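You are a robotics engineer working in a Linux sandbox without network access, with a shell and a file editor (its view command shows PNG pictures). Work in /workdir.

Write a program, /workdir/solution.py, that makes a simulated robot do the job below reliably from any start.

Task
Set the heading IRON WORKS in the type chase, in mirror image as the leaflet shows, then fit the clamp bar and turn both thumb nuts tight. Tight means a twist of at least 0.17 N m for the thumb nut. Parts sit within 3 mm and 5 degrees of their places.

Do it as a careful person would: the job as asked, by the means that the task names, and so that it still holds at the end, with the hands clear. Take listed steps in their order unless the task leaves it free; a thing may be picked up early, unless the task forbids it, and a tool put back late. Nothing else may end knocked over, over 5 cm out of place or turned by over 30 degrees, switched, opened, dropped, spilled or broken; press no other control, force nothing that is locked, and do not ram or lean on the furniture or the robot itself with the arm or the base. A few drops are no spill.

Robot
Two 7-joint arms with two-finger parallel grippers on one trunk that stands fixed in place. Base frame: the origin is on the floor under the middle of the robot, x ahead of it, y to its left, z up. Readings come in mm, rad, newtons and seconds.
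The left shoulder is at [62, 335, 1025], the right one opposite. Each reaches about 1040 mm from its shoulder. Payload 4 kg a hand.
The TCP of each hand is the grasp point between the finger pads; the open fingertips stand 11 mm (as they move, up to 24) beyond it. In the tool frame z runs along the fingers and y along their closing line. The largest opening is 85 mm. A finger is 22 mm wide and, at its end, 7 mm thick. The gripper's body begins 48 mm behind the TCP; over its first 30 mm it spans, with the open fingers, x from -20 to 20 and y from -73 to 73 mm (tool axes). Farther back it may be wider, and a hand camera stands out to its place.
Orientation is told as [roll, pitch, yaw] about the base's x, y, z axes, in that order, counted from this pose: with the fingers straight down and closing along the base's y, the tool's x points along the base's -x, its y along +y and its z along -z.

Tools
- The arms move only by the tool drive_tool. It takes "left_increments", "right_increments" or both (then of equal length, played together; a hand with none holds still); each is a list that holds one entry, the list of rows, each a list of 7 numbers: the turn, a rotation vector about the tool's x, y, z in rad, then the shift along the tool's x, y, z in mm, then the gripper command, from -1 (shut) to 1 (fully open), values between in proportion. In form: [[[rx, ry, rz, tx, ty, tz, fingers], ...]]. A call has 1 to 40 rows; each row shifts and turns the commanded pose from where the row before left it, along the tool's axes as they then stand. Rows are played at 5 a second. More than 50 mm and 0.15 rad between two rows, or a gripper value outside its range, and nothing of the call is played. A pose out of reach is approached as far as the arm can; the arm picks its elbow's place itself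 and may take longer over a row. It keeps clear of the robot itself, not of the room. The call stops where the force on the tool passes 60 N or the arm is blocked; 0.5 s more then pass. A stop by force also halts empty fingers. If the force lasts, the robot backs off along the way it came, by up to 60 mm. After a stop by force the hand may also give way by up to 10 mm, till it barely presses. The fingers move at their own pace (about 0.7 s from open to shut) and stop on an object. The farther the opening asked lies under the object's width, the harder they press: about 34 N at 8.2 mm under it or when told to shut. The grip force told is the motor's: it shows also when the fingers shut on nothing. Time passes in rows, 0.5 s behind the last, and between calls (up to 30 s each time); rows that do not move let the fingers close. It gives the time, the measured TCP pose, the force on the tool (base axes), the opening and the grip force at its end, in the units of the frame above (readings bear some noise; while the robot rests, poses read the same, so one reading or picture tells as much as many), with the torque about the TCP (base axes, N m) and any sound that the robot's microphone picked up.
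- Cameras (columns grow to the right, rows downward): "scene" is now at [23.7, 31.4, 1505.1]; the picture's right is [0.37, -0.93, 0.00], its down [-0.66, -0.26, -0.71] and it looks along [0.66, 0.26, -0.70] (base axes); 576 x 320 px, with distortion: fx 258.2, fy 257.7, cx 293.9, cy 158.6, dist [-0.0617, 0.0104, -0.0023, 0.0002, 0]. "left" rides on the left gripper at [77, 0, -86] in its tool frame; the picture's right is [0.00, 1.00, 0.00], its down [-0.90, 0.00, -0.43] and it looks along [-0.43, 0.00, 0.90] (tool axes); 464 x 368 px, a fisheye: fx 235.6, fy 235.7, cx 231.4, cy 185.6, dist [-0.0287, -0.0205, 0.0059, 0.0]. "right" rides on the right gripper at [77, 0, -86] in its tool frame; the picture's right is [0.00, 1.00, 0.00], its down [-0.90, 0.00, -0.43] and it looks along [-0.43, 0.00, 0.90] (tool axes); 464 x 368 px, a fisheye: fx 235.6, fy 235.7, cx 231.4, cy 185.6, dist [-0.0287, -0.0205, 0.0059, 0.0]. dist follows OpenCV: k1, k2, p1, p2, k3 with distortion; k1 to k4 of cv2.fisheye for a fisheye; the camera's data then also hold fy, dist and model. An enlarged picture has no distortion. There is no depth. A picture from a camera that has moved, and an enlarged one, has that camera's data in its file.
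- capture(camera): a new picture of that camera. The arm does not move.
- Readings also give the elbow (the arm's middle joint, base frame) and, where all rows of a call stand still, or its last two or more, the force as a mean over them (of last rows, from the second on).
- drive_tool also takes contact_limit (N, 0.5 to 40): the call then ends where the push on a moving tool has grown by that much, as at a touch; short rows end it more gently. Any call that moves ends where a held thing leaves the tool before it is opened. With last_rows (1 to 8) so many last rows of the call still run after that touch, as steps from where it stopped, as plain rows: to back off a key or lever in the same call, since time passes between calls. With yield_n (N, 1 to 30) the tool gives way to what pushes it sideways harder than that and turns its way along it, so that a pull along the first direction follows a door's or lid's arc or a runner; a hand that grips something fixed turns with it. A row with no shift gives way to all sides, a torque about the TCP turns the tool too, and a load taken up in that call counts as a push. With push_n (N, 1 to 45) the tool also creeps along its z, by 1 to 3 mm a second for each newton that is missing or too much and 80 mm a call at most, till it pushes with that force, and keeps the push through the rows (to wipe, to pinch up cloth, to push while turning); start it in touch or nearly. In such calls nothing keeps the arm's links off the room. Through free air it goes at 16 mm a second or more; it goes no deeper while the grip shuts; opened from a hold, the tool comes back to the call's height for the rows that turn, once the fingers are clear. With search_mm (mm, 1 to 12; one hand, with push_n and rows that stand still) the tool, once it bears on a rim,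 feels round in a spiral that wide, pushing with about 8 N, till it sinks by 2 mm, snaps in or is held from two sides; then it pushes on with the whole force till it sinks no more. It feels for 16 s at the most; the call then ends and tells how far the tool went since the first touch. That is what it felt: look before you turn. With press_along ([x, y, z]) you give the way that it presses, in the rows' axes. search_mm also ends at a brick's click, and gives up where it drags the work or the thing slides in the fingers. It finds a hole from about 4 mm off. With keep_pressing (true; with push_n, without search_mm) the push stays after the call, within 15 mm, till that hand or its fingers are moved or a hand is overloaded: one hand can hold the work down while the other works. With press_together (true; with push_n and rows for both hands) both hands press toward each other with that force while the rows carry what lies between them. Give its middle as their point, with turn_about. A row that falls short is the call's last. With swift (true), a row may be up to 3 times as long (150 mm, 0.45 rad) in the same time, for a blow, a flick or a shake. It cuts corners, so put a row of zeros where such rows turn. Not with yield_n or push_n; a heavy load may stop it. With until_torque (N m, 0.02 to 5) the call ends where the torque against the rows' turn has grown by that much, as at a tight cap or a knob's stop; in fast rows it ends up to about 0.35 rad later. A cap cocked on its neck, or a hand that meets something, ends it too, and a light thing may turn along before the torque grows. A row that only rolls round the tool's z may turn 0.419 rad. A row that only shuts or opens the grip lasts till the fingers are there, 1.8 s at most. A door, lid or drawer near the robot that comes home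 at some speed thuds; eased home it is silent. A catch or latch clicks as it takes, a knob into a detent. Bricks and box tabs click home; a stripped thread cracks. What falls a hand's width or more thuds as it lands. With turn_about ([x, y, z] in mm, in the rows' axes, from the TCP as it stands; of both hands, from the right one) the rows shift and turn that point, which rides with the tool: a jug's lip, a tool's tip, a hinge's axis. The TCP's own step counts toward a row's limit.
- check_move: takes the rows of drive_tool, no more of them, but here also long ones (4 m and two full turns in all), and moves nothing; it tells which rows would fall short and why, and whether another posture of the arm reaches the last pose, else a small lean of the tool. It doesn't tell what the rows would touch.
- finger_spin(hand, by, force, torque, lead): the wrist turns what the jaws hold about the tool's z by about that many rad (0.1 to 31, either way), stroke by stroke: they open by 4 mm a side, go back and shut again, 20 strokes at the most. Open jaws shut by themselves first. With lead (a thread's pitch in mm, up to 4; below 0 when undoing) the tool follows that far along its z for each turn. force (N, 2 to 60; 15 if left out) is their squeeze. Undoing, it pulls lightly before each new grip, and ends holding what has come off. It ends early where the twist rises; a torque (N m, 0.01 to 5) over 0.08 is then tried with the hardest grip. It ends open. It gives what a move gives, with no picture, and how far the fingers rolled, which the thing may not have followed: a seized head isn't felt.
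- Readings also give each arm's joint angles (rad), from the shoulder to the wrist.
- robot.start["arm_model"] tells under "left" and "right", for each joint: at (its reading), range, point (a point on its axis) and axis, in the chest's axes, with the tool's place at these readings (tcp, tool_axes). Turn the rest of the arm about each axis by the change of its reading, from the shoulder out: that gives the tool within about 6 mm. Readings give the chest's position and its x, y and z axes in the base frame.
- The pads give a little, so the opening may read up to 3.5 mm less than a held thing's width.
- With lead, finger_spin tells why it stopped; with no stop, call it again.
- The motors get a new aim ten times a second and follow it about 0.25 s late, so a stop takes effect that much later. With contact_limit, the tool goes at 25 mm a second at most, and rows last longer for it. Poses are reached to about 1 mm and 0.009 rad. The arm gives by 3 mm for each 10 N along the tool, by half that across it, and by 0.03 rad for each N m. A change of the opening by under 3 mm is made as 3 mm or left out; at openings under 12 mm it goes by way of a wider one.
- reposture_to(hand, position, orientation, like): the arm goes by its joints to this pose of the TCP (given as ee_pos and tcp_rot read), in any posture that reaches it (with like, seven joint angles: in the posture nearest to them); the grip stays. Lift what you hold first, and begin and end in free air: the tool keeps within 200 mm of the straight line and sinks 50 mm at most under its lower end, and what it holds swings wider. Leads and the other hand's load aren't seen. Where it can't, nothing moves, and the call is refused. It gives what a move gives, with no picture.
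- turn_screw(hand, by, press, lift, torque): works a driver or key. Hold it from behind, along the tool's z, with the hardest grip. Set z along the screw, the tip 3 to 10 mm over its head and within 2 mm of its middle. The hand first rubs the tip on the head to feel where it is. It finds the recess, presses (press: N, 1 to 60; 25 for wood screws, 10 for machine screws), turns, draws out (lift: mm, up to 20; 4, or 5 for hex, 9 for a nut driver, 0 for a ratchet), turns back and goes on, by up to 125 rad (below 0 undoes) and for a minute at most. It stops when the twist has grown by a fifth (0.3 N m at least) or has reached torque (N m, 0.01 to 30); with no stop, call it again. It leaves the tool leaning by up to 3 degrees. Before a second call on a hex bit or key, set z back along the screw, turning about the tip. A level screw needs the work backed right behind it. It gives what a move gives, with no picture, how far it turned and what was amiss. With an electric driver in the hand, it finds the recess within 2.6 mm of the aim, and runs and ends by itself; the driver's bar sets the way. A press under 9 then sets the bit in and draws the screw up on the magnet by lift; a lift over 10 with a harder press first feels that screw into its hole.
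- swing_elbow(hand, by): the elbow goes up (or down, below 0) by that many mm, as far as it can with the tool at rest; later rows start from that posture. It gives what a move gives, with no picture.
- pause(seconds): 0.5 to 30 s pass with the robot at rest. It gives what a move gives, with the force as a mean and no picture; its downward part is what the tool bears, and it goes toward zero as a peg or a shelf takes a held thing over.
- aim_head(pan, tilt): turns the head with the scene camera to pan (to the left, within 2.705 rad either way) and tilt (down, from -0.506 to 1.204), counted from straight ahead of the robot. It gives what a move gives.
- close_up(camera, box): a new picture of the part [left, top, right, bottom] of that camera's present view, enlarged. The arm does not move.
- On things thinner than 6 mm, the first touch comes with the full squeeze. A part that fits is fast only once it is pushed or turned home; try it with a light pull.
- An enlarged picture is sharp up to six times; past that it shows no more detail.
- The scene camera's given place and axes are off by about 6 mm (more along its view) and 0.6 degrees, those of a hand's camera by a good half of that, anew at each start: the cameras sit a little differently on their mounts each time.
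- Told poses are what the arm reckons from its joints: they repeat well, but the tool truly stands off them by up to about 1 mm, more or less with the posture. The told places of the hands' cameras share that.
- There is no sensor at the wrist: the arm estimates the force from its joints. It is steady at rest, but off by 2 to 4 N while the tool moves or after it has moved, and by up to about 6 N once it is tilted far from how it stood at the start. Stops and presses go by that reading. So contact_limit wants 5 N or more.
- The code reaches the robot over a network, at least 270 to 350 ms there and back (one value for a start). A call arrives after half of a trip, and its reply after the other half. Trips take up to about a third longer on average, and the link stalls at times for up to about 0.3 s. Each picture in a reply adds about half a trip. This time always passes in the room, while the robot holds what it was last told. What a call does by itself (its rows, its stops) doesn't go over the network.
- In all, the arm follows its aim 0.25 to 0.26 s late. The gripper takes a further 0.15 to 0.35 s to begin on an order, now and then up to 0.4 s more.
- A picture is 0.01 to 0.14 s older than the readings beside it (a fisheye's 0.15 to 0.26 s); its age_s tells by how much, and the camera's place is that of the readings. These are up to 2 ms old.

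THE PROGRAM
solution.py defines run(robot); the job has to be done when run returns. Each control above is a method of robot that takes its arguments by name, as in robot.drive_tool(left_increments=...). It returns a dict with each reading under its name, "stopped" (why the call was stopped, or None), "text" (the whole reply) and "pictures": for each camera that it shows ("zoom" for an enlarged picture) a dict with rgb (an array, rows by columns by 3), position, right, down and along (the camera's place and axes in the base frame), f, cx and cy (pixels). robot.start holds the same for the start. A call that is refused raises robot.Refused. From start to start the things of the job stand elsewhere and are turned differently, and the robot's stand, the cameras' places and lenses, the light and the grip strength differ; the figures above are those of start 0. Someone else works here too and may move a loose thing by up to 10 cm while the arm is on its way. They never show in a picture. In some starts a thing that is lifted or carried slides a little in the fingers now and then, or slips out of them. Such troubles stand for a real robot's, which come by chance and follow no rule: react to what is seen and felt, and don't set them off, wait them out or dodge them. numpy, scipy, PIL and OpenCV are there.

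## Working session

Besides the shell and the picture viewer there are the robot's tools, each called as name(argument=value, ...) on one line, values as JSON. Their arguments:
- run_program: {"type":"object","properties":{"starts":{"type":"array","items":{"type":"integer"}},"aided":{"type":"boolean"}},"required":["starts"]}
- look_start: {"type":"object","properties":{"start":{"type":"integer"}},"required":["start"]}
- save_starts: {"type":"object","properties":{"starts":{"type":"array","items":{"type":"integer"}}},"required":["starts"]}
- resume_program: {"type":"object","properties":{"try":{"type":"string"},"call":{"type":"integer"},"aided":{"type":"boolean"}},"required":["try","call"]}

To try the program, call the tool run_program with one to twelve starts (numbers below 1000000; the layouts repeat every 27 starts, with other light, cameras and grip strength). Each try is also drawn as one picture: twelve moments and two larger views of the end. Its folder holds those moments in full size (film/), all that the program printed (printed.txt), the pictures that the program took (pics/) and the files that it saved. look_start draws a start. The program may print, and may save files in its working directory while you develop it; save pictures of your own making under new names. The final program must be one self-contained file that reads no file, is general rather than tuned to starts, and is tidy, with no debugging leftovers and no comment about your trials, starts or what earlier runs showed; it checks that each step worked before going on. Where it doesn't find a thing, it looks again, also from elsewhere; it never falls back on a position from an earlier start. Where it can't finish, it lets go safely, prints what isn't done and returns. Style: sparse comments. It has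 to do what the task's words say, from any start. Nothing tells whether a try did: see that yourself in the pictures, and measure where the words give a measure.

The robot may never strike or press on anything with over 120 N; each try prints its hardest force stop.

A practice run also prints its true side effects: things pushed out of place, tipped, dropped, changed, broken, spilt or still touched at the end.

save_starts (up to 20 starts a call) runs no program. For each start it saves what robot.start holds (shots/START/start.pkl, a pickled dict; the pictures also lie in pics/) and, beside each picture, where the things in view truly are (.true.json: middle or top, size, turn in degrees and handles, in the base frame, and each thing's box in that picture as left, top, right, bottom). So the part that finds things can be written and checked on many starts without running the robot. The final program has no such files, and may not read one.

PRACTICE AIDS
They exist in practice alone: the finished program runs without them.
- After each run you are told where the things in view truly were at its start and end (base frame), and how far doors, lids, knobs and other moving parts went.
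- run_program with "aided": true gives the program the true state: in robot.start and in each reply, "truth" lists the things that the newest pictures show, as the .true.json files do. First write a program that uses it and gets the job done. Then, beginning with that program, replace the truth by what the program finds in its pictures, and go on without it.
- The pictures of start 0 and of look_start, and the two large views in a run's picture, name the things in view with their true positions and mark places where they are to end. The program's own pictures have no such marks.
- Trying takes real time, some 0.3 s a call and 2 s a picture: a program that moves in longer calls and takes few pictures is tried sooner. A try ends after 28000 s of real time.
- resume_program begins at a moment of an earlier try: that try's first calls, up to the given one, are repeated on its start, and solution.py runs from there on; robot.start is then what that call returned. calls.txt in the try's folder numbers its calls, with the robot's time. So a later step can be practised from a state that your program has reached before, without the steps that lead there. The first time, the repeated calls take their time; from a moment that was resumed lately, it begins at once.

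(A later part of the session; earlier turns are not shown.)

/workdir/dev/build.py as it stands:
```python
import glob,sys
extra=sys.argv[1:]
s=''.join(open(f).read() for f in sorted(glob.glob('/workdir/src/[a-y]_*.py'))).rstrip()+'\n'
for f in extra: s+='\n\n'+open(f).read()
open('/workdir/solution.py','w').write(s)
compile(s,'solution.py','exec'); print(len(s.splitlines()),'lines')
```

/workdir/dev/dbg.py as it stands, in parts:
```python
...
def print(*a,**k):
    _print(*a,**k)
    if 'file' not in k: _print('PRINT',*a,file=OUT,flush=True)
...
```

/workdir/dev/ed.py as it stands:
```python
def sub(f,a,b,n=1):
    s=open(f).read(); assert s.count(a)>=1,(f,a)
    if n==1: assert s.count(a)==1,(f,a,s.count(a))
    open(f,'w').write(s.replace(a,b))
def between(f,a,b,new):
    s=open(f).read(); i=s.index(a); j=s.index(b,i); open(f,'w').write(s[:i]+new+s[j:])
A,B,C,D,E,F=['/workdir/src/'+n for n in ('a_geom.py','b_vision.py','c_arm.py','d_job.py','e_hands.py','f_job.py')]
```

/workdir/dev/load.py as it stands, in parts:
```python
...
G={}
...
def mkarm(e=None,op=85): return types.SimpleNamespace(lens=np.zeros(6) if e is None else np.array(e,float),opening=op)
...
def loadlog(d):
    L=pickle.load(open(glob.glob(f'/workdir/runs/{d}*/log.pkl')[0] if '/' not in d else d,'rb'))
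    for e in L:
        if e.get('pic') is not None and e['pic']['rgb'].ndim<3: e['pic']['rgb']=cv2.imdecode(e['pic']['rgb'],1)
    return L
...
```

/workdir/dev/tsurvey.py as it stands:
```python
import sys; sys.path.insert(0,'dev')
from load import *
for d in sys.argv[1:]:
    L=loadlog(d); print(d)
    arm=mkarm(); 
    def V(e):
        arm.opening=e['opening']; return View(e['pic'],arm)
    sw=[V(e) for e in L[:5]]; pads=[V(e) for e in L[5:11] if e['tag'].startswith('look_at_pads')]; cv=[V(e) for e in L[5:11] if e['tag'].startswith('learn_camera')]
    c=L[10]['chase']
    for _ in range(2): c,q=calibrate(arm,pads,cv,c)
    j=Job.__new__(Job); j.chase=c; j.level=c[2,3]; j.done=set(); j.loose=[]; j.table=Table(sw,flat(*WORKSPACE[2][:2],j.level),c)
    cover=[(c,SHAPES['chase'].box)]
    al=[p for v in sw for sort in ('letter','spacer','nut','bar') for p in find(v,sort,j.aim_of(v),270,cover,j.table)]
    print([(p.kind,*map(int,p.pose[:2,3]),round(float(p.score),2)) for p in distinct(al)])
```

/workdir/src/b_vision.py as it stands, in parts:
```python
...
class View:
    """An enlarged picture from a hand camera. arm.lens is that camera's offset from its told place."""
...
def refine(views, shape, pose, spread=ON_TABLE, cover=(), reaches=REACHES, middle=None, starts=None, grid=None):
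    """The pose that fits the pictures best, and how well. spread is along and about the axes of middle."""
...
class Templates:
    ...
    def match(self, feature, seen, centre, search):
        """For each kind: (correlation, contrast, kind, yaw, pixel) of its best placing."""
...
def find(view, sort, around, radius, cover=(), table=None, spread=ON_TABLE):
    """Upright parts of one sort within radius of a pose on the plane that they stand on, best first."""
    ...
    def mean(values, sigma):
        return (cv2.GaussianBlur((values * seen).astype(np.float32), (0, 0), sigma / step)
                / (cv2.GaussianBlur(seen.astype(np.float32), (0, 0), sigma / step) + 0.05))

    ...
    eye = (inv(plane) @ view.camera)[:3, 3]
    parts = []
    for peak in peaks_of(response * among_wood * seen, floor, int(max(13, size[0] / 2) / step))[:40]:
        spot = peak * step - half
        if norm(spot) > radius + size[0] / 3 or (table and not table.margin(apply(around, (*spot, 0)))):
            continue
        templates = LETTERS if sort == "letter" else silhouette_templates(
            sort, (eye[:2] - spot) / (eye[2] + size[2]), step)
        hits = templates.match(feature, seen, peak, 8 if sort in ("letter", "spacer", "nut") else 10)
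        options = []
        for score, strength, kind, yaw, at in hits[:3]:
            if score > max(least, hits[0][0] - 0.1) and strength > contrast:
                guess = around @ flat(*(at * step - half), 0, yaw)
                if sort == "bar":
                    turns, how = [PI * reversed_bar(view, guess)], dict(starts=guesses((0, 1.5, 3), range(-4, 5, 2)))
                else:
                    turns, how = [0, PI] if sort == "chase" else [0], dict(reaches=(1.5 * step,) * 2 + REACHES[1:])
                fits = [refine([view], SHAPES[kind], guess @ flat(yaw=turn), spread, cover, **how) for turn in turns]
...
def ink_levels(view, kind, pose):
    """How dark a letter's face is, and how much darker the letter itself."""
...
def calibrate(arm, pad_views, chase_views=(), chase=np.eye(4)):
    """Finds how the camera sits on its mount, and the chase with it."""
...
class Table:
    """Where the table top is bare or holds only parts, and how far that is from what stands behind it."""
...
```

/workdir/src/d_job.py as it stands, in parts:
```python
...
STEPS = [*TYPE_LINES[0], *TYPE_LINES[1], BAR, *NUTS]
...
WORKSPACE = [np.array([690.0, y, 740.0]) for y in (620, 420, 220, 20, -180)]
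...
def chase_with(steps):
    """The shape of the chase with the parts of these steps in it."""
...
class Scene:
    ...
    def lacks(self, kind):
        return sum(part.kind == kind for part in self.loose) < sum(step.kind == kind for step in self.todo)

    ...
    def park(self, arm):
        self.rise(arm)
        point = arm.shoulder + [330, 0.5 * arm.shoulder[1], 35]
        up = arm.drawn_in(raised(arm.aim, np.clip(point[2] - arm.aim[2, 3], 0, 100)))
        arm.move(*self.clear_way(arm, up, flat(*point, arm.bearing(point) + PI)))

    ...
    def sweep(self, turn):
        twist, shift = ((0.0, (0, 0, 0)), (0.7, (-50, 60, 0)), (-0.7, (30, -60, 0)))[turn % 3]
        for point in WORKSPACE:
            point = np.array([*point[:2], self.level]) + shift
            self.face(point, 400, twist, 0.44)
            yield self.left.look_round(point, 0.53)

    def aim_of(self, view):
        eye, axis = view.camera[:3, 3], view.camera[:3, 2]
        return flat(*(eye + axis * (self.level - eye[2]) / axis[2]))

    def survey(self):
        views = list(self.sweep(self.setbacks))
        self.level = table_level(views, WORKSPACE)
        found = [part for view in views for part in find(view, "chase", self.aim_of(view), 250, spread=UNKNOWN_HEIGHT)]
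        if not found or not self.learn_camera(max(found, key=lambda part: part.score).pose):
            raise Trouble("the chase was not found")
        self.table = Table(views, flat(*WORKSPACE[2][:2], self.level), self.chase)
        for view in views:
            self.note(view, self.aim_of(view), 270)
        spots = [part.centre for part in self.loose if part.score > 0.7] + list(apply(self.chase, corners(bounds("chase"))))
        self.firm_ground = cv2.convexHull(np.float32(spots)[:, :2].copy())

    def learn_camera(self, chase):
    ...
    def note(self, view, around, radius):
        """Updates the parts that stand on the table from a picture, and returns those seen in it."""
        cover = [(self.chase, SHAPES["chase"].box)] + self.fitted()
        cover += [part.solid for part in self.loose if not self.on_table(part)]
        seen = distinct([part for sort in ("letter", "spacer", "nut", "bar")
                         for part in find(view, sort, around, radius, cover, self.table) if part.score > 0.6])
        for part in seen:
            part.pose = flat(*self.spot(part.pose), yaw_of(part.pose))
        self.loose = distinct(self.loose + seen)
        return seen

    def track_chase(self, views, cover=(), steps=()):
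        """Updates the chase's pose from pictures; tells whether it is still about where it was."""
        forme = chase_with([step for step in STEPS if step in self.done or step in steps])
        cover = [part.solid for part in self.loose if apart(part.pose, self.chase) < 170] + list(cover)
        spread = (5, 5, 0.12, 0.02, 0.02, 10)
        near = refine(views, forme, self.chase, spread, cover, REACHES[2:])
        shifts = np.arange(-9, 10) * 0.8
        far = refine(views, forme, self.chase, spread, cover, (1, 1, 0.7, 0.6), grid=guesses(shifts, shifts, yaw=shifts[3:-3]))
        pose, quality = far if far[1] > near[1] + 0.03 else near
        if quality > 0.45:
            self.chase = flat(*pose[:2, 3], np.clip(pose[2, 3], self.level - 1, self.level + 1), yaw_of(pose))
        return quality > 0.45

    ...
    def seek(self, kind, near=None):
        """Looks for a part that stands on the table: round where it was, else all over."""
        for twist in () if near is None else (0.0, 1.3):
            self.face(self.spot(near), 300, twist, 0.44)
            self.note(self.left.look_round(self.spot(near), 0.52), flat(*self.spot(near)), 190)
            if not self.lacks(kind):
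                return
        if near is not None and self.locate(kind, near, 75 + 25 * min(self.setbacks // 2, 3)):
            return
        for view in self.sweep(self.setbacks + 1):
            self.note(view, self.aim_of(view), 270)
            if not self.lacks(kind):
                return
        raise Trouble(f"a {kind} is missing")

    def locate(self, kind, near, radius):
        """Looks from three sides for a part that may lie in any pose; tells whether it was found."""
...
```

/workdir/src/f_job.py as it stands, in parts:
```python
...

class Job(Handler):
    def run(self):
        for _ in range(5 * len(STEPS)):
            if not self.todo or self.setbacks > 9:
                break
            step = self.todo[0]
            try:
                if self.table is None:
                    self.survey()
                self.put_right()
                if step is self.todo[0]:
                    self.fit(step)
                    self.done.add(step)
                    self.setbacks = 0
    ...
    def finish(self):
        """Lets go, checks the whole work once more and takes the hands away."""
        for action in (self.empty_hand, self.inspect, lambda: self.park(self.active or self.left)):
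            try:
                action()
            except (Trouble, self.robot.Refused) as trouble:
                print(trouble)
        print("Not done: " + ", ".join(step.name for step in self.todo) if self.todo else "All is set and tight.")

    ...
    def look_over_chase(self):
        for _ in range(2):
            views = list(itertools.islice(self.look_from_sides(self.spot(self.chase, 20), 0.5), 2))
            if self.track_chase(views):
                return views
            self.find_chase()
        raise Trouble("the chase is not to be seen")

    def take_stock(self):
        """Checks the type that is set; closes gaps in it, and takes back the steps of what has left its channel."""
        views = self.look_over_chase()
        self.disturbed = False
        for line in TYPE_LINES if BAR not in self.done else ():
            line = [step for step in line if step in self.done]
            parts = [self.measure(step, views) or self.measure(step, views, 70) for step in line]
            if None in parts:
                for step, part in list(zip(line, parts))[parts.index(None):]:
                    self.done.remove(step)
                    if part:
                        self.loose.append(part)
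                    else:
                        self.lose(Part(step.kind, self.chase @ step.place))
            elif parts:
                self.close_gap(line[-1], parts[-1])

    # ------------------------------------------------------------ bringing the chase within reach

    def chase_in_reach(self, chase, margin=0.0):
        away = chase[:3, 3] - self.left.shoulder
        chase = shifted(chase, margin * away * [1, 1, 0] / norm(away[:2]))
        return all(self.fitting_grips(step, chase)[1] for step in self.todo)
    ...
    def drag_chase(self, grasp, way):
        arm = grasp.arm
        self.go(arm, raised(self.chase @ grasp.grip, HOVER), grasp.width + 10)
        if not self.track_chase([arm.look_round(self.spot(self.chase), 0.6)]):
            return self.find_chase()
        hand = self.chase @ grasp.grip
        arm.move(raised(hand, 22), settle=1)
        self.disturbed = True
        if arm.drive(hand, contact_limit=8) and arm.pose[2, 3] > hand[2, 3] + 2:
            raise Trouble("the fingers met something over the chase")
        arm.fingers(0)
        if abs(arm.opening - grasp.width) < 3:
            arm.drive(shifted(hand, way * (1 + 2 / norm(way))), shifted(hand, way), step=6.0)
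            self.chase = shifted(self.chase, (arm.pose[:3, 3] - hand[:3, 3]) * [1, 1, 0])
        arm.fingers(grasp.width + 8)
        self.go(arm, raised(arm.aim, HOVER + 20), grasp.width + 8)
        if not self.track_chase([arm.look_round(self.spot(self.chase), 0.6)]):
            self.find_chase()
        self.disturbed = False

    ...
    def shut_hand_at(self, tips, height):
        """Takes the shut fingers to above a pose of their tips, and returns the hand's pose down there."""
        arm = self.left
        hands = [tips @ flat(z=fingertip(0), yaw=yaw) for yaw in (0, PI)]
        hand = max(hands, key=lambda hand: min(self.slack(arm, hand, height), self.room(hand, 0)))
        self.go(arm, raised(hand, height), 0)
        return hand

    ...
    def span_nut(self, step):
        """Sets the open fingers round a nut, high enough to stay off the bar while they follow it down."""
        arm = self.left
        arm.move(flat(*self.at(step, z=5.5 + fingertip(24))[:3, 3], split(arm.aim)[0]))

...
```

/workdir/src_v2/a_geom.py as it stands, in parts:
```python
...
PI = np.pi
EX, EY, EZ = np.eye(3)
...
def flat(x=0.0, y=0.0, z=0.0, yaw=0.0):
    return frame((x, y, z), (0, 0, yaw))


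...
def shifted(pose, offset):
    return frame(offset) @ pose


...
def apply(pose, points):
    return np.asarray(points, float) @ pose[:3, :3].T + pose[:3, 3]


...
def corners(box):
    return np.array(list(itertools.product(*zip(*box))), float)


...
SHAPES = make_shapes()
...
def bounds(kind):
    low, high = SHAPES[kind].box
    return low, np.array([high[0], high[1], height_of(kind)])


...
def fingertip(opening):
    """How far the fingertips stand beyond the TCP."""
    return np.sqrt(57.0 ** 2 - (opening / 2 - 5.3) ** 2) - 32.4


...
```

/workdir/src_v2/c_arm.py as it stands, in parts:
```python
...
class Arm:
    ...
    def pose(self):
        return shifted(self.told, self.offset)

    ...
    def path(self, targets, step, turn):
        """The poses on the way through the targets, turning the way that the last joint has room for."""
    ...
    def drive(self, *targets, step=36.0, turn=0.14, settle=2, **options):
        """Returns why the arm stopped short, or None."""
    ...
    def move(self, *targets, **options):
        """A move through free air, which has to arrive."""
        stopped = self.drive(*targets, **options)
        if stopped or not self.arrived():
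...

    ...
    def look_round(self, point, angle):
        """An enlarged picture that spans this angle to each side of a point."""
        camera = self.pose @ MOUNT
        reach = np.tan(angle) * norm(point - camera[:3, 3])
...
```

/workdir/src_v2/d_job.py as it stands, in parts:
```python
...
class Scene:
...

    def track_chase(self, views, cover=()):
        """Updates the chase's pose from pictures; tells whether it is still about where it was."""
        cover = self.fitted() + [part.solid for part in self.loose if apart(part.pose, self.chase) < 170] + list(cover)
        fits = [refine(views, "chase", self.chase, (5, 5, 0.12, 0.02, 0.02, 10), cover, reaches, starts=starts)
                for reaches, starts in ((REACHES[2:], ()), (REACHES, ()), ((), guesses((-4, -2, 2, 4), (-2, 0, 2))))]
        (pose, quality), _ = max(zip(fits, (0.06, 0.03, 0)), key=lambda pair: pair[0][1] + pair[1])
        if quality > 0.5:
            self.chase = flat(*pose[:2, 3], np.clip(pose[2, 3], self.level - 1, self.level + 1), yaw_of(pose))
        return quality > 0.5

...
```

View /tmp/a.png

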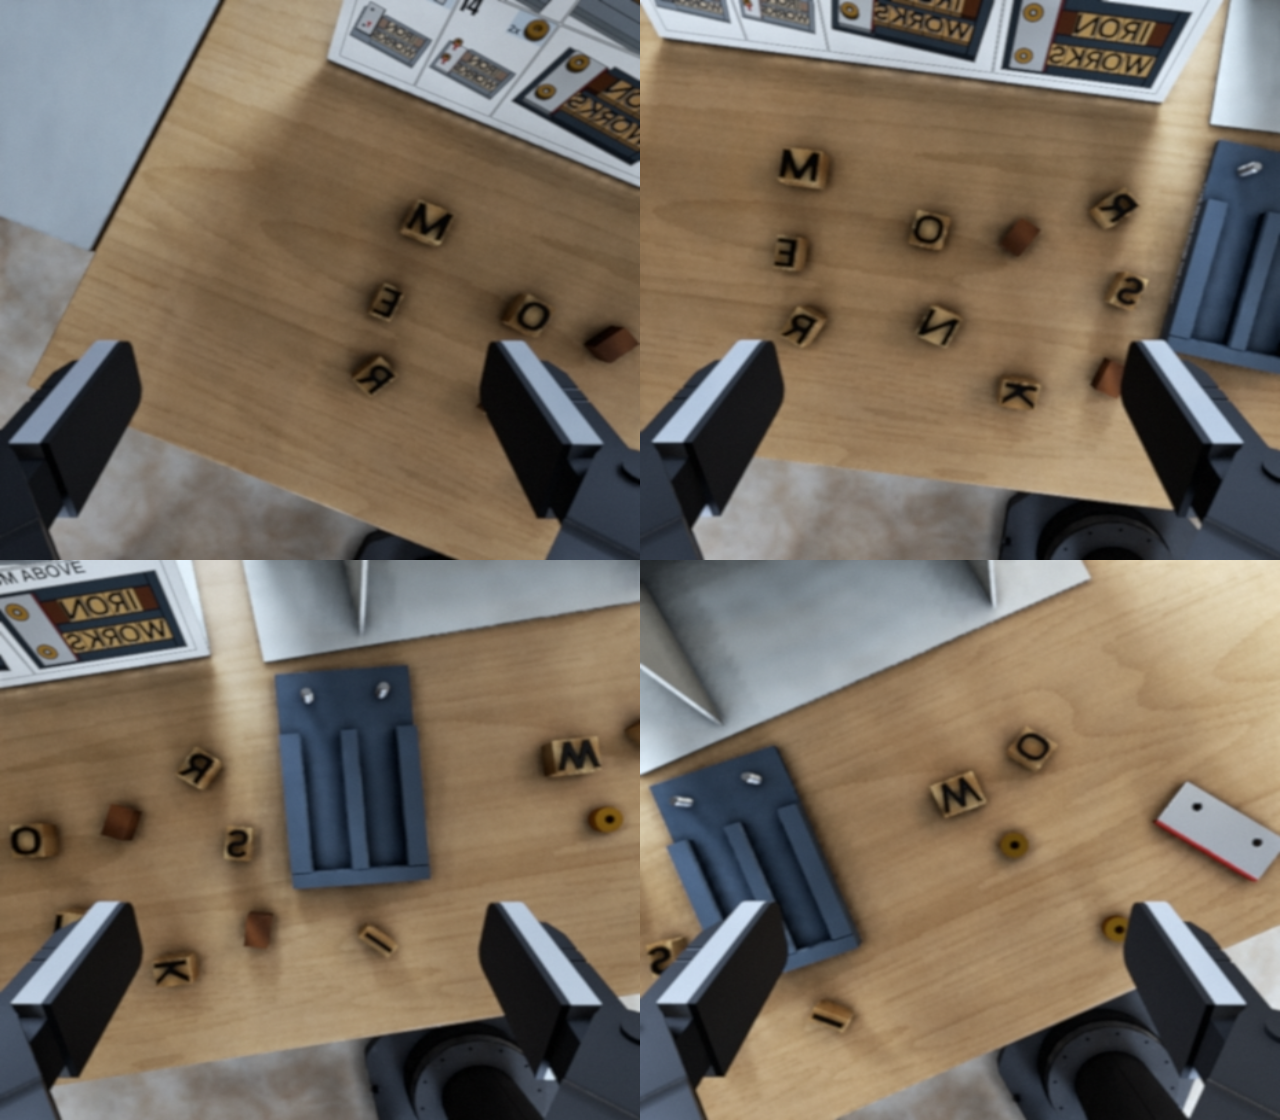

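```bash
cd /workdir && cat > dev/t3.py <<'EOF'
import sys; sys.path.insert(0,'dev')
from load import *
import load
d=sys.argv[1]
L=loadlog(d); arm=mkarm()
def V(e):
    arm.opening=e['opening']; return View(e['pic'],arm)
sw=[V(e) for e in L[:5]]; pads=[V(e) for e in L[5:11] if e['tag'].startswith('look_at_pads')]; cv=[V(e) for e in L[5:11] if e['tag'].startswith('learn_camera')]
c=L[10]['chase']
for _ in range(2): c,q=calibrate(arm,pads,cv,c)
j=Job.__new__(Job); j.chase=c; j.level=c[2,3]; j.done=set(); j.loose=[]; j.table=Table(sw,flat(*WORKSPACE[2][:2],j.level),c)
cover=[(c,SHAPES['chase'].box)]
old=G['inked']
def inked(view,part):
    r=old(view,part); q=refine([view],part.shape,part.pose,reaches=(.6,))[1]
    print(' ',part.kind,part.pose[:2,3].round(),'score',round(part.score,2),'q',round(q,2),'ink',np.array(ink_levels(view,part.kind,part.pose)),r); return r
G['inked']=inked
for v in sw:
    print('view'); find(v,'letter',j.aim_of(v),270,cover,j.table)
EOF
python dev/t3.py 016_start52
```

```text
view
  R [625. 539.] score 0.65 q 0.47 ink [-0.08  0.57] True
  I [731. 394.] score 0.55 q 0.33 ink [0.26 0.4 ] False
  M [770. 557.] score 0.56 q 0.43 ink [-0.23  0.73] True
  I [770. 564.] score 0.58 q 0.49 ink [0.08 0.58] False
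  E [691. 559.] score 0.63 q 0.46 ink [-0.04  0.49] True
  O [727. 448.] score 0.69 q 0.44 ink [-0.13  0.58] True
  I [724. 470.] score 0.64 q 0.53 ink [0.04 0.16] False
view
  R [768. 303.] score 0.65 q 0.48 ink [-0.05  0.58] True
  K [589. 358.] score 0.66 q 0.45 ink [-0.3   0.74] True
  M [771. 558.] score 0.6 q 0.42 ink [-0.25  0.75] True
  R [625. 538.] score 0.64 q 0.47 ink [-0.12  0.55] True
  M [770. 556.] score 0.6 q 0.44 ink [-0.26  0.78] True
  I [643. 439.] score 0.62 q 0.54 ink [0.02 0.44] False
  E [691. 559.] score 0.71 q 0.57 ink [-0.08  0.5 ] True
  S [694. 284.] score 0.78 q 0.64 ink [-0.23  0.66] True
  I [636. 420.] score 0.58 q 0.5 ink [-0.1   0.41] False
  I [617. 297.] score 0.68 q 0.59 ink [-0.11  0.29] False
  O [727. 451.] score 0.51 q 0.37 ink [-0.11  0.39] False
  I [733. 387.] score 0.56 q 0.51 ink [0.01 0.17] False
view
  W [723.   5.] score 0.66 q 0.46 ink [-0.27  0.86] True
  R [769. 302.] score 0.65 q 0.49 ink [-0.05  0.53] True
  K [588. 357.] score 0.65 q 0.44 ink [-0.29  0.72] True
  S [694. 283.] score 0.71 q 0.57 ink [-0.18  0.58] True
  O [728. 449.] score 0.66 q 0.45 ink [-0.15  0.57] True
  I [723.  31.] score 0.55 q 0.38 ink [0.04 0.16] False
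  I [585. 189.] score 0.64 q 0.43 ink [-0.29  0.45] True
  I [739. 357.] score 0.51 q 0.39 ink [-0.06  0.15] False
view
  W [724.   4.] score 0.64 q 0.45 ink [-0.22  0.71] True
  S [695. 282.] score 0.61 q 0.55 ink [0.08 0.54] True
  O [735. -68.] score 0.66 q 0.41 ink [-0.2  0.6] True
  O [736. -69.] score 0.68 q 0.47 ink [-0.19  0.57] True
  I [660.  -3.] score 0.51 q 0.39 ink [-0.16  0.15] False
view
  O [736. -69.] score 0.67 q 0.44 ink [-0.2  0.6] True
```

```bash
cd /workdir && ls shots | wc -l; ls shots/0 shots/0/pics; python - <<'EOF'
import cv2,glob,numpy as np
def sharp(f):
    im=cv2.imread(f).astype(np.float32).mean(2)
    r=im[200:330,60:400]
    g=lambda s: np.sort(np.hypot(*np.gradient(cv2.GaussianBlur(r,(0,0),s) if s else r)).ravel())[-150:].mean()
    noise=np.median(abs(r-cv2.medianBlur(r,3)))
    return g(0)/g(2), noise, im.mean()
R=[(sharp(f),f) for f in glob.glob('shots/*/pics/*left.png')+glob.glob('runs/016*/pics/000_left.png')]
for s,f in sorted(R): print(np.round(s,2),f)
EOF
```

```text
27
shots/0:
pics
start.pkl

shots/0/pics:
000_left.json
000_left.png
000_left.true.json
000_right.json
000_right.png
000_right.true.json
000_scene.json
000_scene.png
000_scene.true.json
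[  1.92   0.   117.46] runs/016_start52/pics/000_left.png
[  2.07   0.67 123.72] shots/26/pics/000_left.png
[  2.27   0.33 145.62] shots/20/pics/000_left.png
[  2.29   0.67 113.79] shots/13/pics/000_left.png
[ 2.37  0.67 89.74] shots/15/pics/000_left.png
[ 2.42  0.33 82.78] shots/0/pics/000_left.png
[ 2.45  0.33 93.83] shots/14/pics/000_left.png
[ 2.47  0.33 98.18] shots/21/pics/000_left.png
[  2.47   0.33 128.04] shots/23/pics/000_left.png
[  2.51   0.67 108.88] shots/8/pics/000_left.png
[  2.58   0.67 117.11] shots/2/pics/000_left.png
[  2.62   0.33 111.41] shots/19/pics/000_left.png
[  2.66   0.33 132.05] shots/11/pics/000_left.png
[ 2.69  0.67 95.04] shots/12/pics/000_left.png
[  2.72   1.   107.59] shots/3/pics/000_left.png
[ 2.74  0.33 93.26] runs/016_start37/pics/000_left.png
[  2.78   0.33 141.64] shots/6/pics/000_left.png
[ 2.79  0.67 92.36] shots/5/pics/000_left.png
[ 2.84  1.   95.47] shots/24/pics/000_left.png
[  2.85   0.33 113.36] shots/18/pics/000_left.png
[  2.86   1.   135.94] shots/4/pics/000_left.png
[ 2.88  1.   86.78] shots/9/pics/000_left.png
[  2.95   0.67 156.18] shots/16/pics/000_left.png
[  2.98   0.33 124.19] shots/17/pics/000_left.png
[  2.98   0.67 113.14] shots/7/pics/000_left.png
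[ 2.99  0.67 91.01] shots/1/pics/000_left.png
[  3.02   0.33 110.38] shots/10/pics/000_left.png
[ 3.03  0.33 98.24] shots/22/pics/000_left.png
[ 3.34  1.   98.28] shots/25/pics/000_left.png
```

```bash
cd /workdir && python - <<'EOF'
import sys; sys.path.insert(0,'dev')
from ed import *
sub(B,'''        hits = templates.match(feature, seen, peak, 8 if sort in ("letter", "spacer", "nut") else 10)
''','''        hits = templates.match(feature, seen, peak, 11)
''')
sub(D,"if part.score > 0.6])","if part.score > 0.55])")
sub(D,'''        for view in self.sweep(self.setbacks + 1):
            self.note(view, self.aim_of(view), 270)
            if not self.lacks(kind):
''','''        for view in self.sweep(self.setbacks + 1):
            self.note(view, self.aim_of(view), 270)
            for offset in (0 * EX, 140 * EX, -140 * EX, 140 * EY, -140 * EY):
                tile = shifted(self.aim_of(view), offset)
                self.note(self.left.look_round(tile[:3, 3], 0.35), tile, 105)
            if not self.lacks(kind):
''')
sub(D,'''        spots = [part.centre for part in self.loose if part.score > 0.7] + list(apply(self.chase, corners(bounds("chase"))))
        self.firm_ground = cv2.convexHull(np.float32(spots)[:, :2].copy())
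''','''        spots = [part.centre for part in self.loose] + list(apply(self.chase, corners(bounds("chase"))))
        self.firm_ground = cv2.convexHull(np.float32(spots)[:, :2].copy())
        for step in STEPS:
            if self.lacks(step.kind):
                self.seek(step.kind)
''')
EOF
time (python dev/tsurvey.py 016_start52 013_start21 012_start12 & python dev/tsurvey.py 016_start37 012_start16 013_start3 > /tmp/o2; wait; cat /tmp/o2)
```

```text
016_start52
[('spacer', 731, 373, 0.89), ('spacer', 612, 281, 0.86), ('S', 694, 284, 0.78), ('nut', 554, -58, 0.73), ('E', 691, 558, 0.71), ('nut', 662, -18, 0.71), ('O', 727, 449, 0.71), ('O', 736, -68, 0.67), ('W', 723, 4, 0.66), ('bar', 598, -174, 0.66), ('K', 588, 357, 0.66), ('R', 624, 538, 0.65), ('R', 768, 302, 0.65), ('M', 769, 556, 0.65), ('I', 584, 189, 0.64), ('N', 641, 428, 0.63)]
013_start21
[('spacer', 732, 411, 0.89), ('spacer', 535, 324, 0.85), ('S', 575, 429, 0.83), ('I', 604, 330, 0.81), ('O', 768, 491, 0.78), ('O', 544, 86, 0.77), ('E', 691, 559, 0.77), ('K', 564, -55, 0.77), ('nut', 791, 129, 0.76), ('R', 571, 233, 0.76), ('N', 815, 193, 0.74), ('R', 575, 500, 0.73), ('W', 655, -127, 0.73), ('nut', 612, 78, 0.72), ('bar', 716, 57, 0.7), ('M', 771, 559, 0.69)]
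012_start12
[('spacer', 724, 367, 0.92), ('spacer', 633, 24, 0.92), ('S', 734, 641, 0.91), ('O', 685, -181, 0.9), ('E', 689, 560, 0.89), ('N', 707, 423, 0.89), ('nut', 642, 114, 0.89), ('W', 619, -136, 0.89), ('K', 581, -3, 0.88), ('O', 512, 230, 0.88), ('M', 769, 560, 0.87), ('I', 549, 368, 0.87), ('nut', 811, -100, 0.86), ('R', 700, 80, 0.86), ('R', 572, 197, 0.83), ('bar', 727, -56, 0.8)]
016_start37
[('spacer', 558, 292, 0.91), ('spacer', 597, 140, 0.9), ('W', 744, 46, 0.88), ('S', 592, 452, 0.88), ('E', 691, 559, 0.86), ('O', 729, 397, 0.86), ('K', 631, 348, 0.85), ('nut', 624, 19, 0.82), ('R', 676, 626, 0.81), ('I', 602, 188, 0.8), ('M', 771, 560, 0.8), ('O', 574, -48, 0.79), ('nut', 619, -174, 0.78), ('R', 714, 322, 0.78), ('N', 749, 503, 0.73), ('bar', 681, -47, 0.72)]
012_start16
[('spacer', 551, -26, 0.92), ('S', 536, 475, 0.91), ('spacer', 732, 484, 0.9), ('O', 668, 394, 0.9), ('M', 769, 560, 0.89), ('O', 556, 126, 0.89), ('E', 689, 560, 0.88), ('I', 626, 546, 0.88), ('R', 760, 397, 0.87), ('K', 582, 295, 0.86), ('W', 572, 227, 0.84), ('R', 811, 312, 0.82), ('N', 604, 466, 0.82), ('nut', 633, 88, 0.79), ('nut', 693, -33, 0.78), ('bar', 579, -151, 0.75)]
013_start3
[('spacer', 625, 348, 0.91), ('spacer', 817, 413, 0.9), ('S', 752, 455, 0.88), ('I', 715, 401, 0.86), ('O', 554, -4, 0.85), ('W', 820, 229, 0.84), ('E', 690, 560, 0.83), ('R', 679, 446, 0.83), ('K', 744, 100, 0.81), ('nut', 637, 99, 0.81), ('M', 768, 559, 0.81), ('R', 564, 375, 0.77), ('N', 678, 610, 0.77), ('nut', 669, -182, 0.76), ('bar', 662, -7, 0.71), ('O', 552, 317, 0.7)]
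real	2m17.135s
user	4m29.499s
sys	0m1.510s
```

```bash
cd /workdir && python - <<'EOF'
import sys; sys.path.insert(0,'dev')
from ed import *
sub(D,'''    def track_chase(self, views, cover=(), steps=()):''','''    def track_chase(self, views, cover=()):''')
sub(D,'''chase_with([step for step in STEPS if step in self.done or step in steps])''','''chase_with([step for step in STEPS if step in self.done])''')
sub(F,"z=5.5 + fingertip(24)","z=6 + fingertip(24)")
sub(F,'''class Job(Handler):
    def run(self):''','''class Job(Handler):
    def __init__(self, robot):
        super().__init__(robot)
        self.drawn = np.zeros(3)

    def run(self):''')
sub(F,'''            self.chase = shifted(self.chase, (arm.pose[:3, 3] - hand[:3, 3]) * [1, 1, 0])
''','''            way = (arm.pose[:3, 3] - hand[:3, 3]) * [1, 1, 0]
            self.chase, self.drawn = shifted(self.chase, way), self.drawn + way
''')
sub(F,'''        self.disturbed = False

    # ------------------------------------------------------------ fitting
''','''        self.disturbed = False

    def put_chase_back(self):
        """Pushes the finished chase back, along its own axes, to near where it stood."""
        arm = self.left
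        for k in (0, 1) if not self.todo else ():
            length = self.drawn @ self.chase[:3, k]
            if abs(length) > 25:
                out = np.sign(length) * self.chase[:3, k]
                tips = shifted(self.chase @ flat(z=3, yaw=k * PI / 2), (SHAPES["chase"].size[k] / 2 + 21) * out)
                hand = self.shut_hand_at(tips, 50)
                if not arm.drive(hand, contact_limit=8):
                    arm.drive(shifted(hand, -abs(length) * out), contact_limit=30, step=5.0)
                    self.chase = shifted(self.chase, min(0, (arm.pose - hand)[:3, 3] @ out + 10) * out)
                    arm.move(shifted(arm.pose, 8 * out))
                self.look_over_chase()

    # ------------------------------------------------------------ fitting
''')
sub(F,"for action in (self.empty_hand, self.inspect, lambda: self.park(self.active or self.left)):","for action in (self.empty_hand, self.put_chase_back, self.inspect, lambda: self.park(self.active or self.left)):")
EOF
python dev/plan.py 0 2>&1 | cut -c1-150; python dev/build.py dev/dbg.py
```

```text
0 ok IL0.2 spaR0.0 WL-0.4 OR0.0 RL0.4 5.7
1 ok CH10 OL-0.3 OL0.1 SL0.2 barL0.0 nutR0.0 6.1
2 ok CH10 OR0.1 OL0.1 KL0.3 3.8
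3 ok spaL0.4 WL0.4 KL0.1 nutR0.0 4.3
4 ok NL-0.2 WL0.3 OL0.4 SL0.0 barL0.0 nutL0.1 4.8
5 FAIL thumb nut 2: seek [] CH18 spaL0.4 OR0.0 1.8
6 ok IL0.3 spaL0.4 RL0.3 barR0.0 3.2
7 ok OL0.0 SL0.0 CH34 RL0.2 3.4
8 ok CH30 WR0.1 SL0.1 nutL0.2 3.9
9 ok NL0.2 WL0.2 OL0.1 barR0.0 2.0
10 ok spaL0.0 IL0.0 CH62 spaL0.0 WL0.2 barL-0.1 nutR0.0 5.5
11 ok IL0.3 spaL0.2 WR0.2 OL0.1 nutR0.0 4.0
12 ok CH46 WR0.0 OR0.0 RL0.0 SL0.2 barL0.1 nutR0.3 4.1
13 ok CH18 KR0.2 SL0.4 barL-0.1 2.5
14 ok WL0.0 CH38 spaL0.2 barR0.0 nutR0.1 3.4
15 ok CH14 OL0.2 KL-0.3 nutL0.1 2.5
16 ok RL0.3 nutL0.1 1.9
17 ok KL0.0 CH58 NL0.1 spaL0.4 OL0.2 barR-0.1 3.4
18 ok IL0.0 OR0.0 OL0.1 KL-0.1 nutL0.5 nutR0.1 6.3
19 ok barR0.2 nutR0.1 2.4
20 ok KL0.0 CH46 spaL0.3 spaL0.2 WL0.3 barR0.0 3.5
21 ok NL0.3 WR0.0 OL0.1 nutL0.2 2.9
22 ok NL0.1 WL0.4 OL-0.2 KL0.3 2.3
23 ok CH22 spaL-0.1 barR-0.1 nutL0.1 2.2
24 ok spaL0.4 KL0.4 barR0.0 nutR0.0 2.9
25 ok spaL0.0 IL0.0 CH66 WL0.2 OR0.1 KL0.0 barR0.0 4.3
26 ok spaL0.0 CH42 IL0.2 spaL0.2 nutL0.2 3.0
1968 lines
```

run_program(starts=[133,118,125,120])

```text
start 133: the program ran to its end; ended at 1082 s after 364 calls; force stops 0; side effects: none; picture: runs/017_start133/film.png
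truly, at the start (base frame, mm): type chase middle [739.0, 184.0, 755.0], turned 174.0 degrees; spacing block middle [612.0, 285.0, 749.0], turned -107.0 degrees; letter i block middle [585.0, 191.0, 752.0], turned -49.0 degrees; letter r block middle [768.0, 305.0, 752.0], turned -134.0 degrees; letter o block middle [735.0, -66.0, 752.0], turned 120.0 degrees; letter n block middle [640.0, 431.0, 752.0], turned -109.0 degrees; spacing block middle [730.0, 377.0, 749.0], turned -118.0 degrees; letter w block middle [724.0, 6.0, 752.0], turned 86.0 degrees; letter o block middle [727.0, 450.0, 752.0], turned -97.0 degrees; letter r block middle [624.0, 540.0, 752.0], turned -113.0 degrees; letter k block middle [587.0, 358.0, 752.0], turned -2.0 degrees; letter s block middle [694.0, 285.0, 752.0], turned -106.0 degrees; clamp bar middle [596.0, -173.0, 745.0], turned 119.0 degrees; thumb nut middle [552.0, -56.0, 746.0], turned 152.0 degrees; thumb nut middle [661.0, -15.0, 746.0], turned 48.0 degrees; letter e block middle [690.0, 560.0, 752.0], turned -90.0 degrees
truly, at the end (base frame, mm): type chase middle [687.0, 201.0, 755.0], turned 174.0 degrees; spacing block middle [717.0, 176.0, 759.0], turned 174.0 degrees; letter i block middle [625.0, 185.0, 762.0], turned -6.0 degrees; letter r block middle [642.0, 183.0, 762.0], turned 174.0 degrees; letter o block middle [652.0, 227.0, 762.0], turned 174.0 degrees; letter n block middle [693.0, 178.0, 762.0], turned 174.0 degrees; spacing block middle [609.0, 187.0, 759.0], turned 174.0 degrees; letter w block middle [621.0, 231.0, 762.0], turned 174.0 degrees; letter o block middle [666.0, 180.0, 762.0], turned 174.0 degrees; letter r block middle [676.0, 225.0, 762.0], turned 174.0 degrees; letter k block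 middle [699.0, 223.0, 762.0], turned 174.0 degrees; letter s block middle [721.0, 220.0, 762.0], turned 174.0 degrees; clamp bar middle [753.0, 194.0, 755.0], turned 175.0 degrees; thumb nut middle [758.0, 164.0, 766.0], turned 163.0 degrees; thumb nut middle [764.0, 224.0, 766.0], turned 51.0 degrees; chalk pack middle [670.0, -515.0, 750.0], turned 0.0 degrees
Not done: clamp bar

start 118: the program ran to its end; ended at 1224 s after 418 calls; force stops 0; side effects: none; picture: runs/017_start118/film.png
truly, at the start (base frame, mm): type chase middle [739.0, 213.0, 755.0], turned -175.0 degrees; spacing block middle [595.0, 141.0, 749.0], turned 83.0 degrees; letter i block middle [601.0, 189.0, 752.0], turned -113.0 degrees; letter r block middle [712.0, 322.0, 752.0], turned 109.0 degrees; letter o block middle [572.0, -47.0, 752.0], turned -114.0 degrees; letter n block middle [747.0, 503.0, 752.0], turned -113.0 degrees; spacing block middle [556.0, 294.0, 749.0], turned 52.0 degrees; letter w block middle [742.0, 47.0, 752.0], turned -37.0 degrees; letter o block middle [728.0, 397.0, 752.0], turned -77.0 degrees; letter r block middle [675.0, 627.0, 752.0], turned -124.0 degrees; letter k block middle [630.0, 349.0, 752.0], turned 100.0 degrees; letter s block middle [590.0, 452.0, 752.0], turned 114.0 degrees; clamp bar middle [680.0, -48.0, 745.0], turned 176.0 degrees; thumb nut middle [618.0, -174.0, 746.0], turned 118.0 degrees; thumb nut middle [622.0, 19.0, 746.0], turned -155.0 degrees; chalk pack middle [670.0, -515.0, 750.0], turned 0.0 degrees
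truly, at the end (base frame, mm): type chase middle [728.0, 231.0, 755.0], turned -175.0 degrees; spacing block middle [654.0, 202.0, 759.0], turned 5.0 degrees; letter i block middle [670.0, 203.0, 762.0], turned -175.0 degrees; letter r block middle [687.0, 205.0, 762.0], turned -175.0 degrees; letter o block middle [689.0, 250.0, 762.0], turned -175.0 degrees; letter n block middle [738.0, 210.0, 762.0], turned -175.0 degrees; spacing block middle [762.0, 212.0, 759.0], turned 5.0 degrees; letter w block middle [658.0, 247.0, 762.0], turned -175.0 degrees; letter o block middle [711.0, 207.0, 762.0], turned -175.0 degrees; letter r block middle [713.0, 252.0, 762.0], turned -175.0 degrees; letter k block middle [736.0, 254.0, 762.0], turned -175.0 degrees; letter s block middle [757.0, 256.0, 762.0], turned -175.0 degrees; clamp bar middle [794.0, 237.0, 755.0], turned -175.0 degrees; thumb nut middle [799.0, 268.0, 766.0], turned 139.0 degrees; thumb nut middle [804.0, 208.0, 766.0], turned -149.0 degrees; chalk pack middle [670.0, -515.0, 750.0], turned 0.0 degrees
spacer in line 1: the chase was not found; trying again
I in line 1: it has slid in the fingers; trying again
I in line 1: it has slid in the fingers; trying again
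I in line 1: it has slid in the fingers; trying again
All is set and tight.

start 125: the program ran to its end; ended at 1070 s after 371 calls; force stops 0; side effects: none; picture: runs/017_start125/film.png
truly, at the start (base frame, mm): type chase middle [736.0, 137.0, 755.0], turned -75.0 degrees; spacing block middle [777.0, -23.0, 749.0], turned 88.0 degrees; letter i block middle [711.0, 343.0, 752.0], turned 77.0 degrees; letter r block middle [696.0, 492.0, 752.0], turned 0.0 degrees; letter o block middle [705.0, -43.0, 752.0], turned 157.0 degrees; letter n block middle [710.0, 651.0, 752.0], turned 58.0 degrees; spacing block middle [540.0, 203.0, 749.0], turned -170.0 degrees; letter w block middle [573.0, -30.0, 752.0], turned -167.0 degrees; letter o block middle [560.0, 630.0, 752.0], turned 160.0 degrees; letter r block middle [544.0, 484.0, 752.0], turned 134.0 degrees; letter k block middle [603.0, 158.0, 752.0], turned -11.0 degrees; letter s block middle [649.0, 416.0, 752.0], turned -32.0 degrees; clamp bar middle [770.0, -115.0, 745.0], turned -10.0 degrees; thumb nut middle [556.0, 112.0, 746.0], turned 91.0 degrees; thumb nut middle [601.0, 103.0, 746.0], turned 16.0 degrees; letter e block middle [690.0, 560.0, 752.0], turned -90.0 degrees
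truly, at the end (base frame, mm): type chase middle [713.0, 154.0, 755.0], turned -76.0 degrees; spacing block middle [727.0, 192.0, 759.0], turned 104.0 degrees; letter i block middle [749.0, 102.0, 762.0], turned 104.0 degrees; letter r block middle [694.0, 136.0, 762.0], turned -76.0 degrees; letter o block middle [700.0, 113.0, 762.0], turned -76.0 degrees; letter n block middle [732.0, 168.0, 762.0], turned -76.0 degrees; spacing block middle [753.0, 86.0, 759.0], turned 104.0 degrees; letter w block middle [707.0, 83.0, 762.0], turned -76.0 degrees; letter o block middle [739.0, 142.0, 762.0], turned -76.0 degrees; letter r block middle [745.0, 119.0, 762.0], turned -76.0 degrees; letter k block middle [688.0, 159.0, 762.0], turned -76.0 degrees; letter s block middle [683.0, 180.0, 762.0], turned -76.0 degrees; clamp bar middle [697.0, 218.0, 755.0], turned -76.0 degrees; thumb nut middle [724.0, 233.0, 766.0], turned 92.0 degrees; thumb nut middle [666.0, 219.0, 766.0], turned 15.0 degrees; chalk pack middle [670.0, -515.0, 750.0], turned 0.0 degrees
clamp bar: the fingers did not close on it; trying again
Not done: clamp bar

start 120: the program ran to its end; ended at 1108 s after 392 calls; force stops 0; side effects: none; picture: runs/017_start120/film.png
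truly, at the start (base frame, mm): type chase middle [725.0, 237.0, 755.0], turned -21.0 degrees; spacing block middle [634.0, 23.0, 749.0], turned -2.0 degrees; letter i block middle [549.0, 367.0, 752.0], turned 163.0 degrees; letter r block middle [572.0, 196.0, 752.0], turned 147.0 degrees; letter o block middle [685.0, -183.0, 752.0], turned -105.0 degrees; letter n block middle [707.0, 422.0, 752.0], turned -161.0 degrees; spacing block middle [724.0, 367.0, 749.0], turned 178.0 degrees; letter w block middle [619.0, -138.0, 752.0], turned 174.0 degrees; letter o block middle [512.0, 230.0, 752.0], turned -130.0 degrees; letter r block middle [701.0, 79.0, 752.0], turned -162.0 degrees; letter k block middle [581.0, -5.0, 752.0], turned -24.0 degrees; letter s block middle [734.0, 641.0, 752.0], turned 166.0 degrees; clamp bar middle [726.0, -58.0, 745.0], turned 33.0 degrees; thumb nut middle [642.0, 112.0, 746.0], turned 149.0 degrees; thumb nut middle [813.0, -103.0, 746.0], turned 143.0 degrees; letter e block middle [690.0, 560.0, 752.0], turned -90.0 degrees
truly, at the end (base frame, mm): type chase middle [703.0, 238.0, 755.0], turned -22.0 degrees; spacing block middle [680.0, 272.0, 759.0], turned -22.0 degrees; letter i block middle [766.0, 237.0, 762.0], turned 158.0 degrees; letter r block middle [705.0, 214.0, 762.0], turned -22.0 degrees; letter o block middle [728.0, 205.0, 762.0], turned -22.0 degrees; letter n block middle [702.0, 263.0, 762.0], turned 158.0 degrees; spacing block middle [781.0, 231.0, 759.0], turned 158.0 degrees; letter w block middle [756.0, 193.0, 762.0], turned -22.0 degrees; letter o block middle [727.0, 253.0, 762.0], turned 158.0 degrees; letter r block middle [749.0, 244.0, 762.0], turned -22.0 degrees; letter k block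 middle [684.0, 222.0, 762.0], turned -22.0 degrees; letter s block middle [664.0, 230.0, 762.0], turned 158.0 degrees; clamp bar middle [641.0, 263.0, 755.0], turned -22.0 degrees; thumb nut middle [645.0, 294.0, 766.0], turned 160.0 degrees; thumb nut middle [622.0, 238.0, 766.0], turned 149.0 degrees; chalk pack middle [670.0, -515.0, 750.0], turned 0.0 degrees
W in line 2: the fingers did not close on it; trying again
Not done: clamp bar
```

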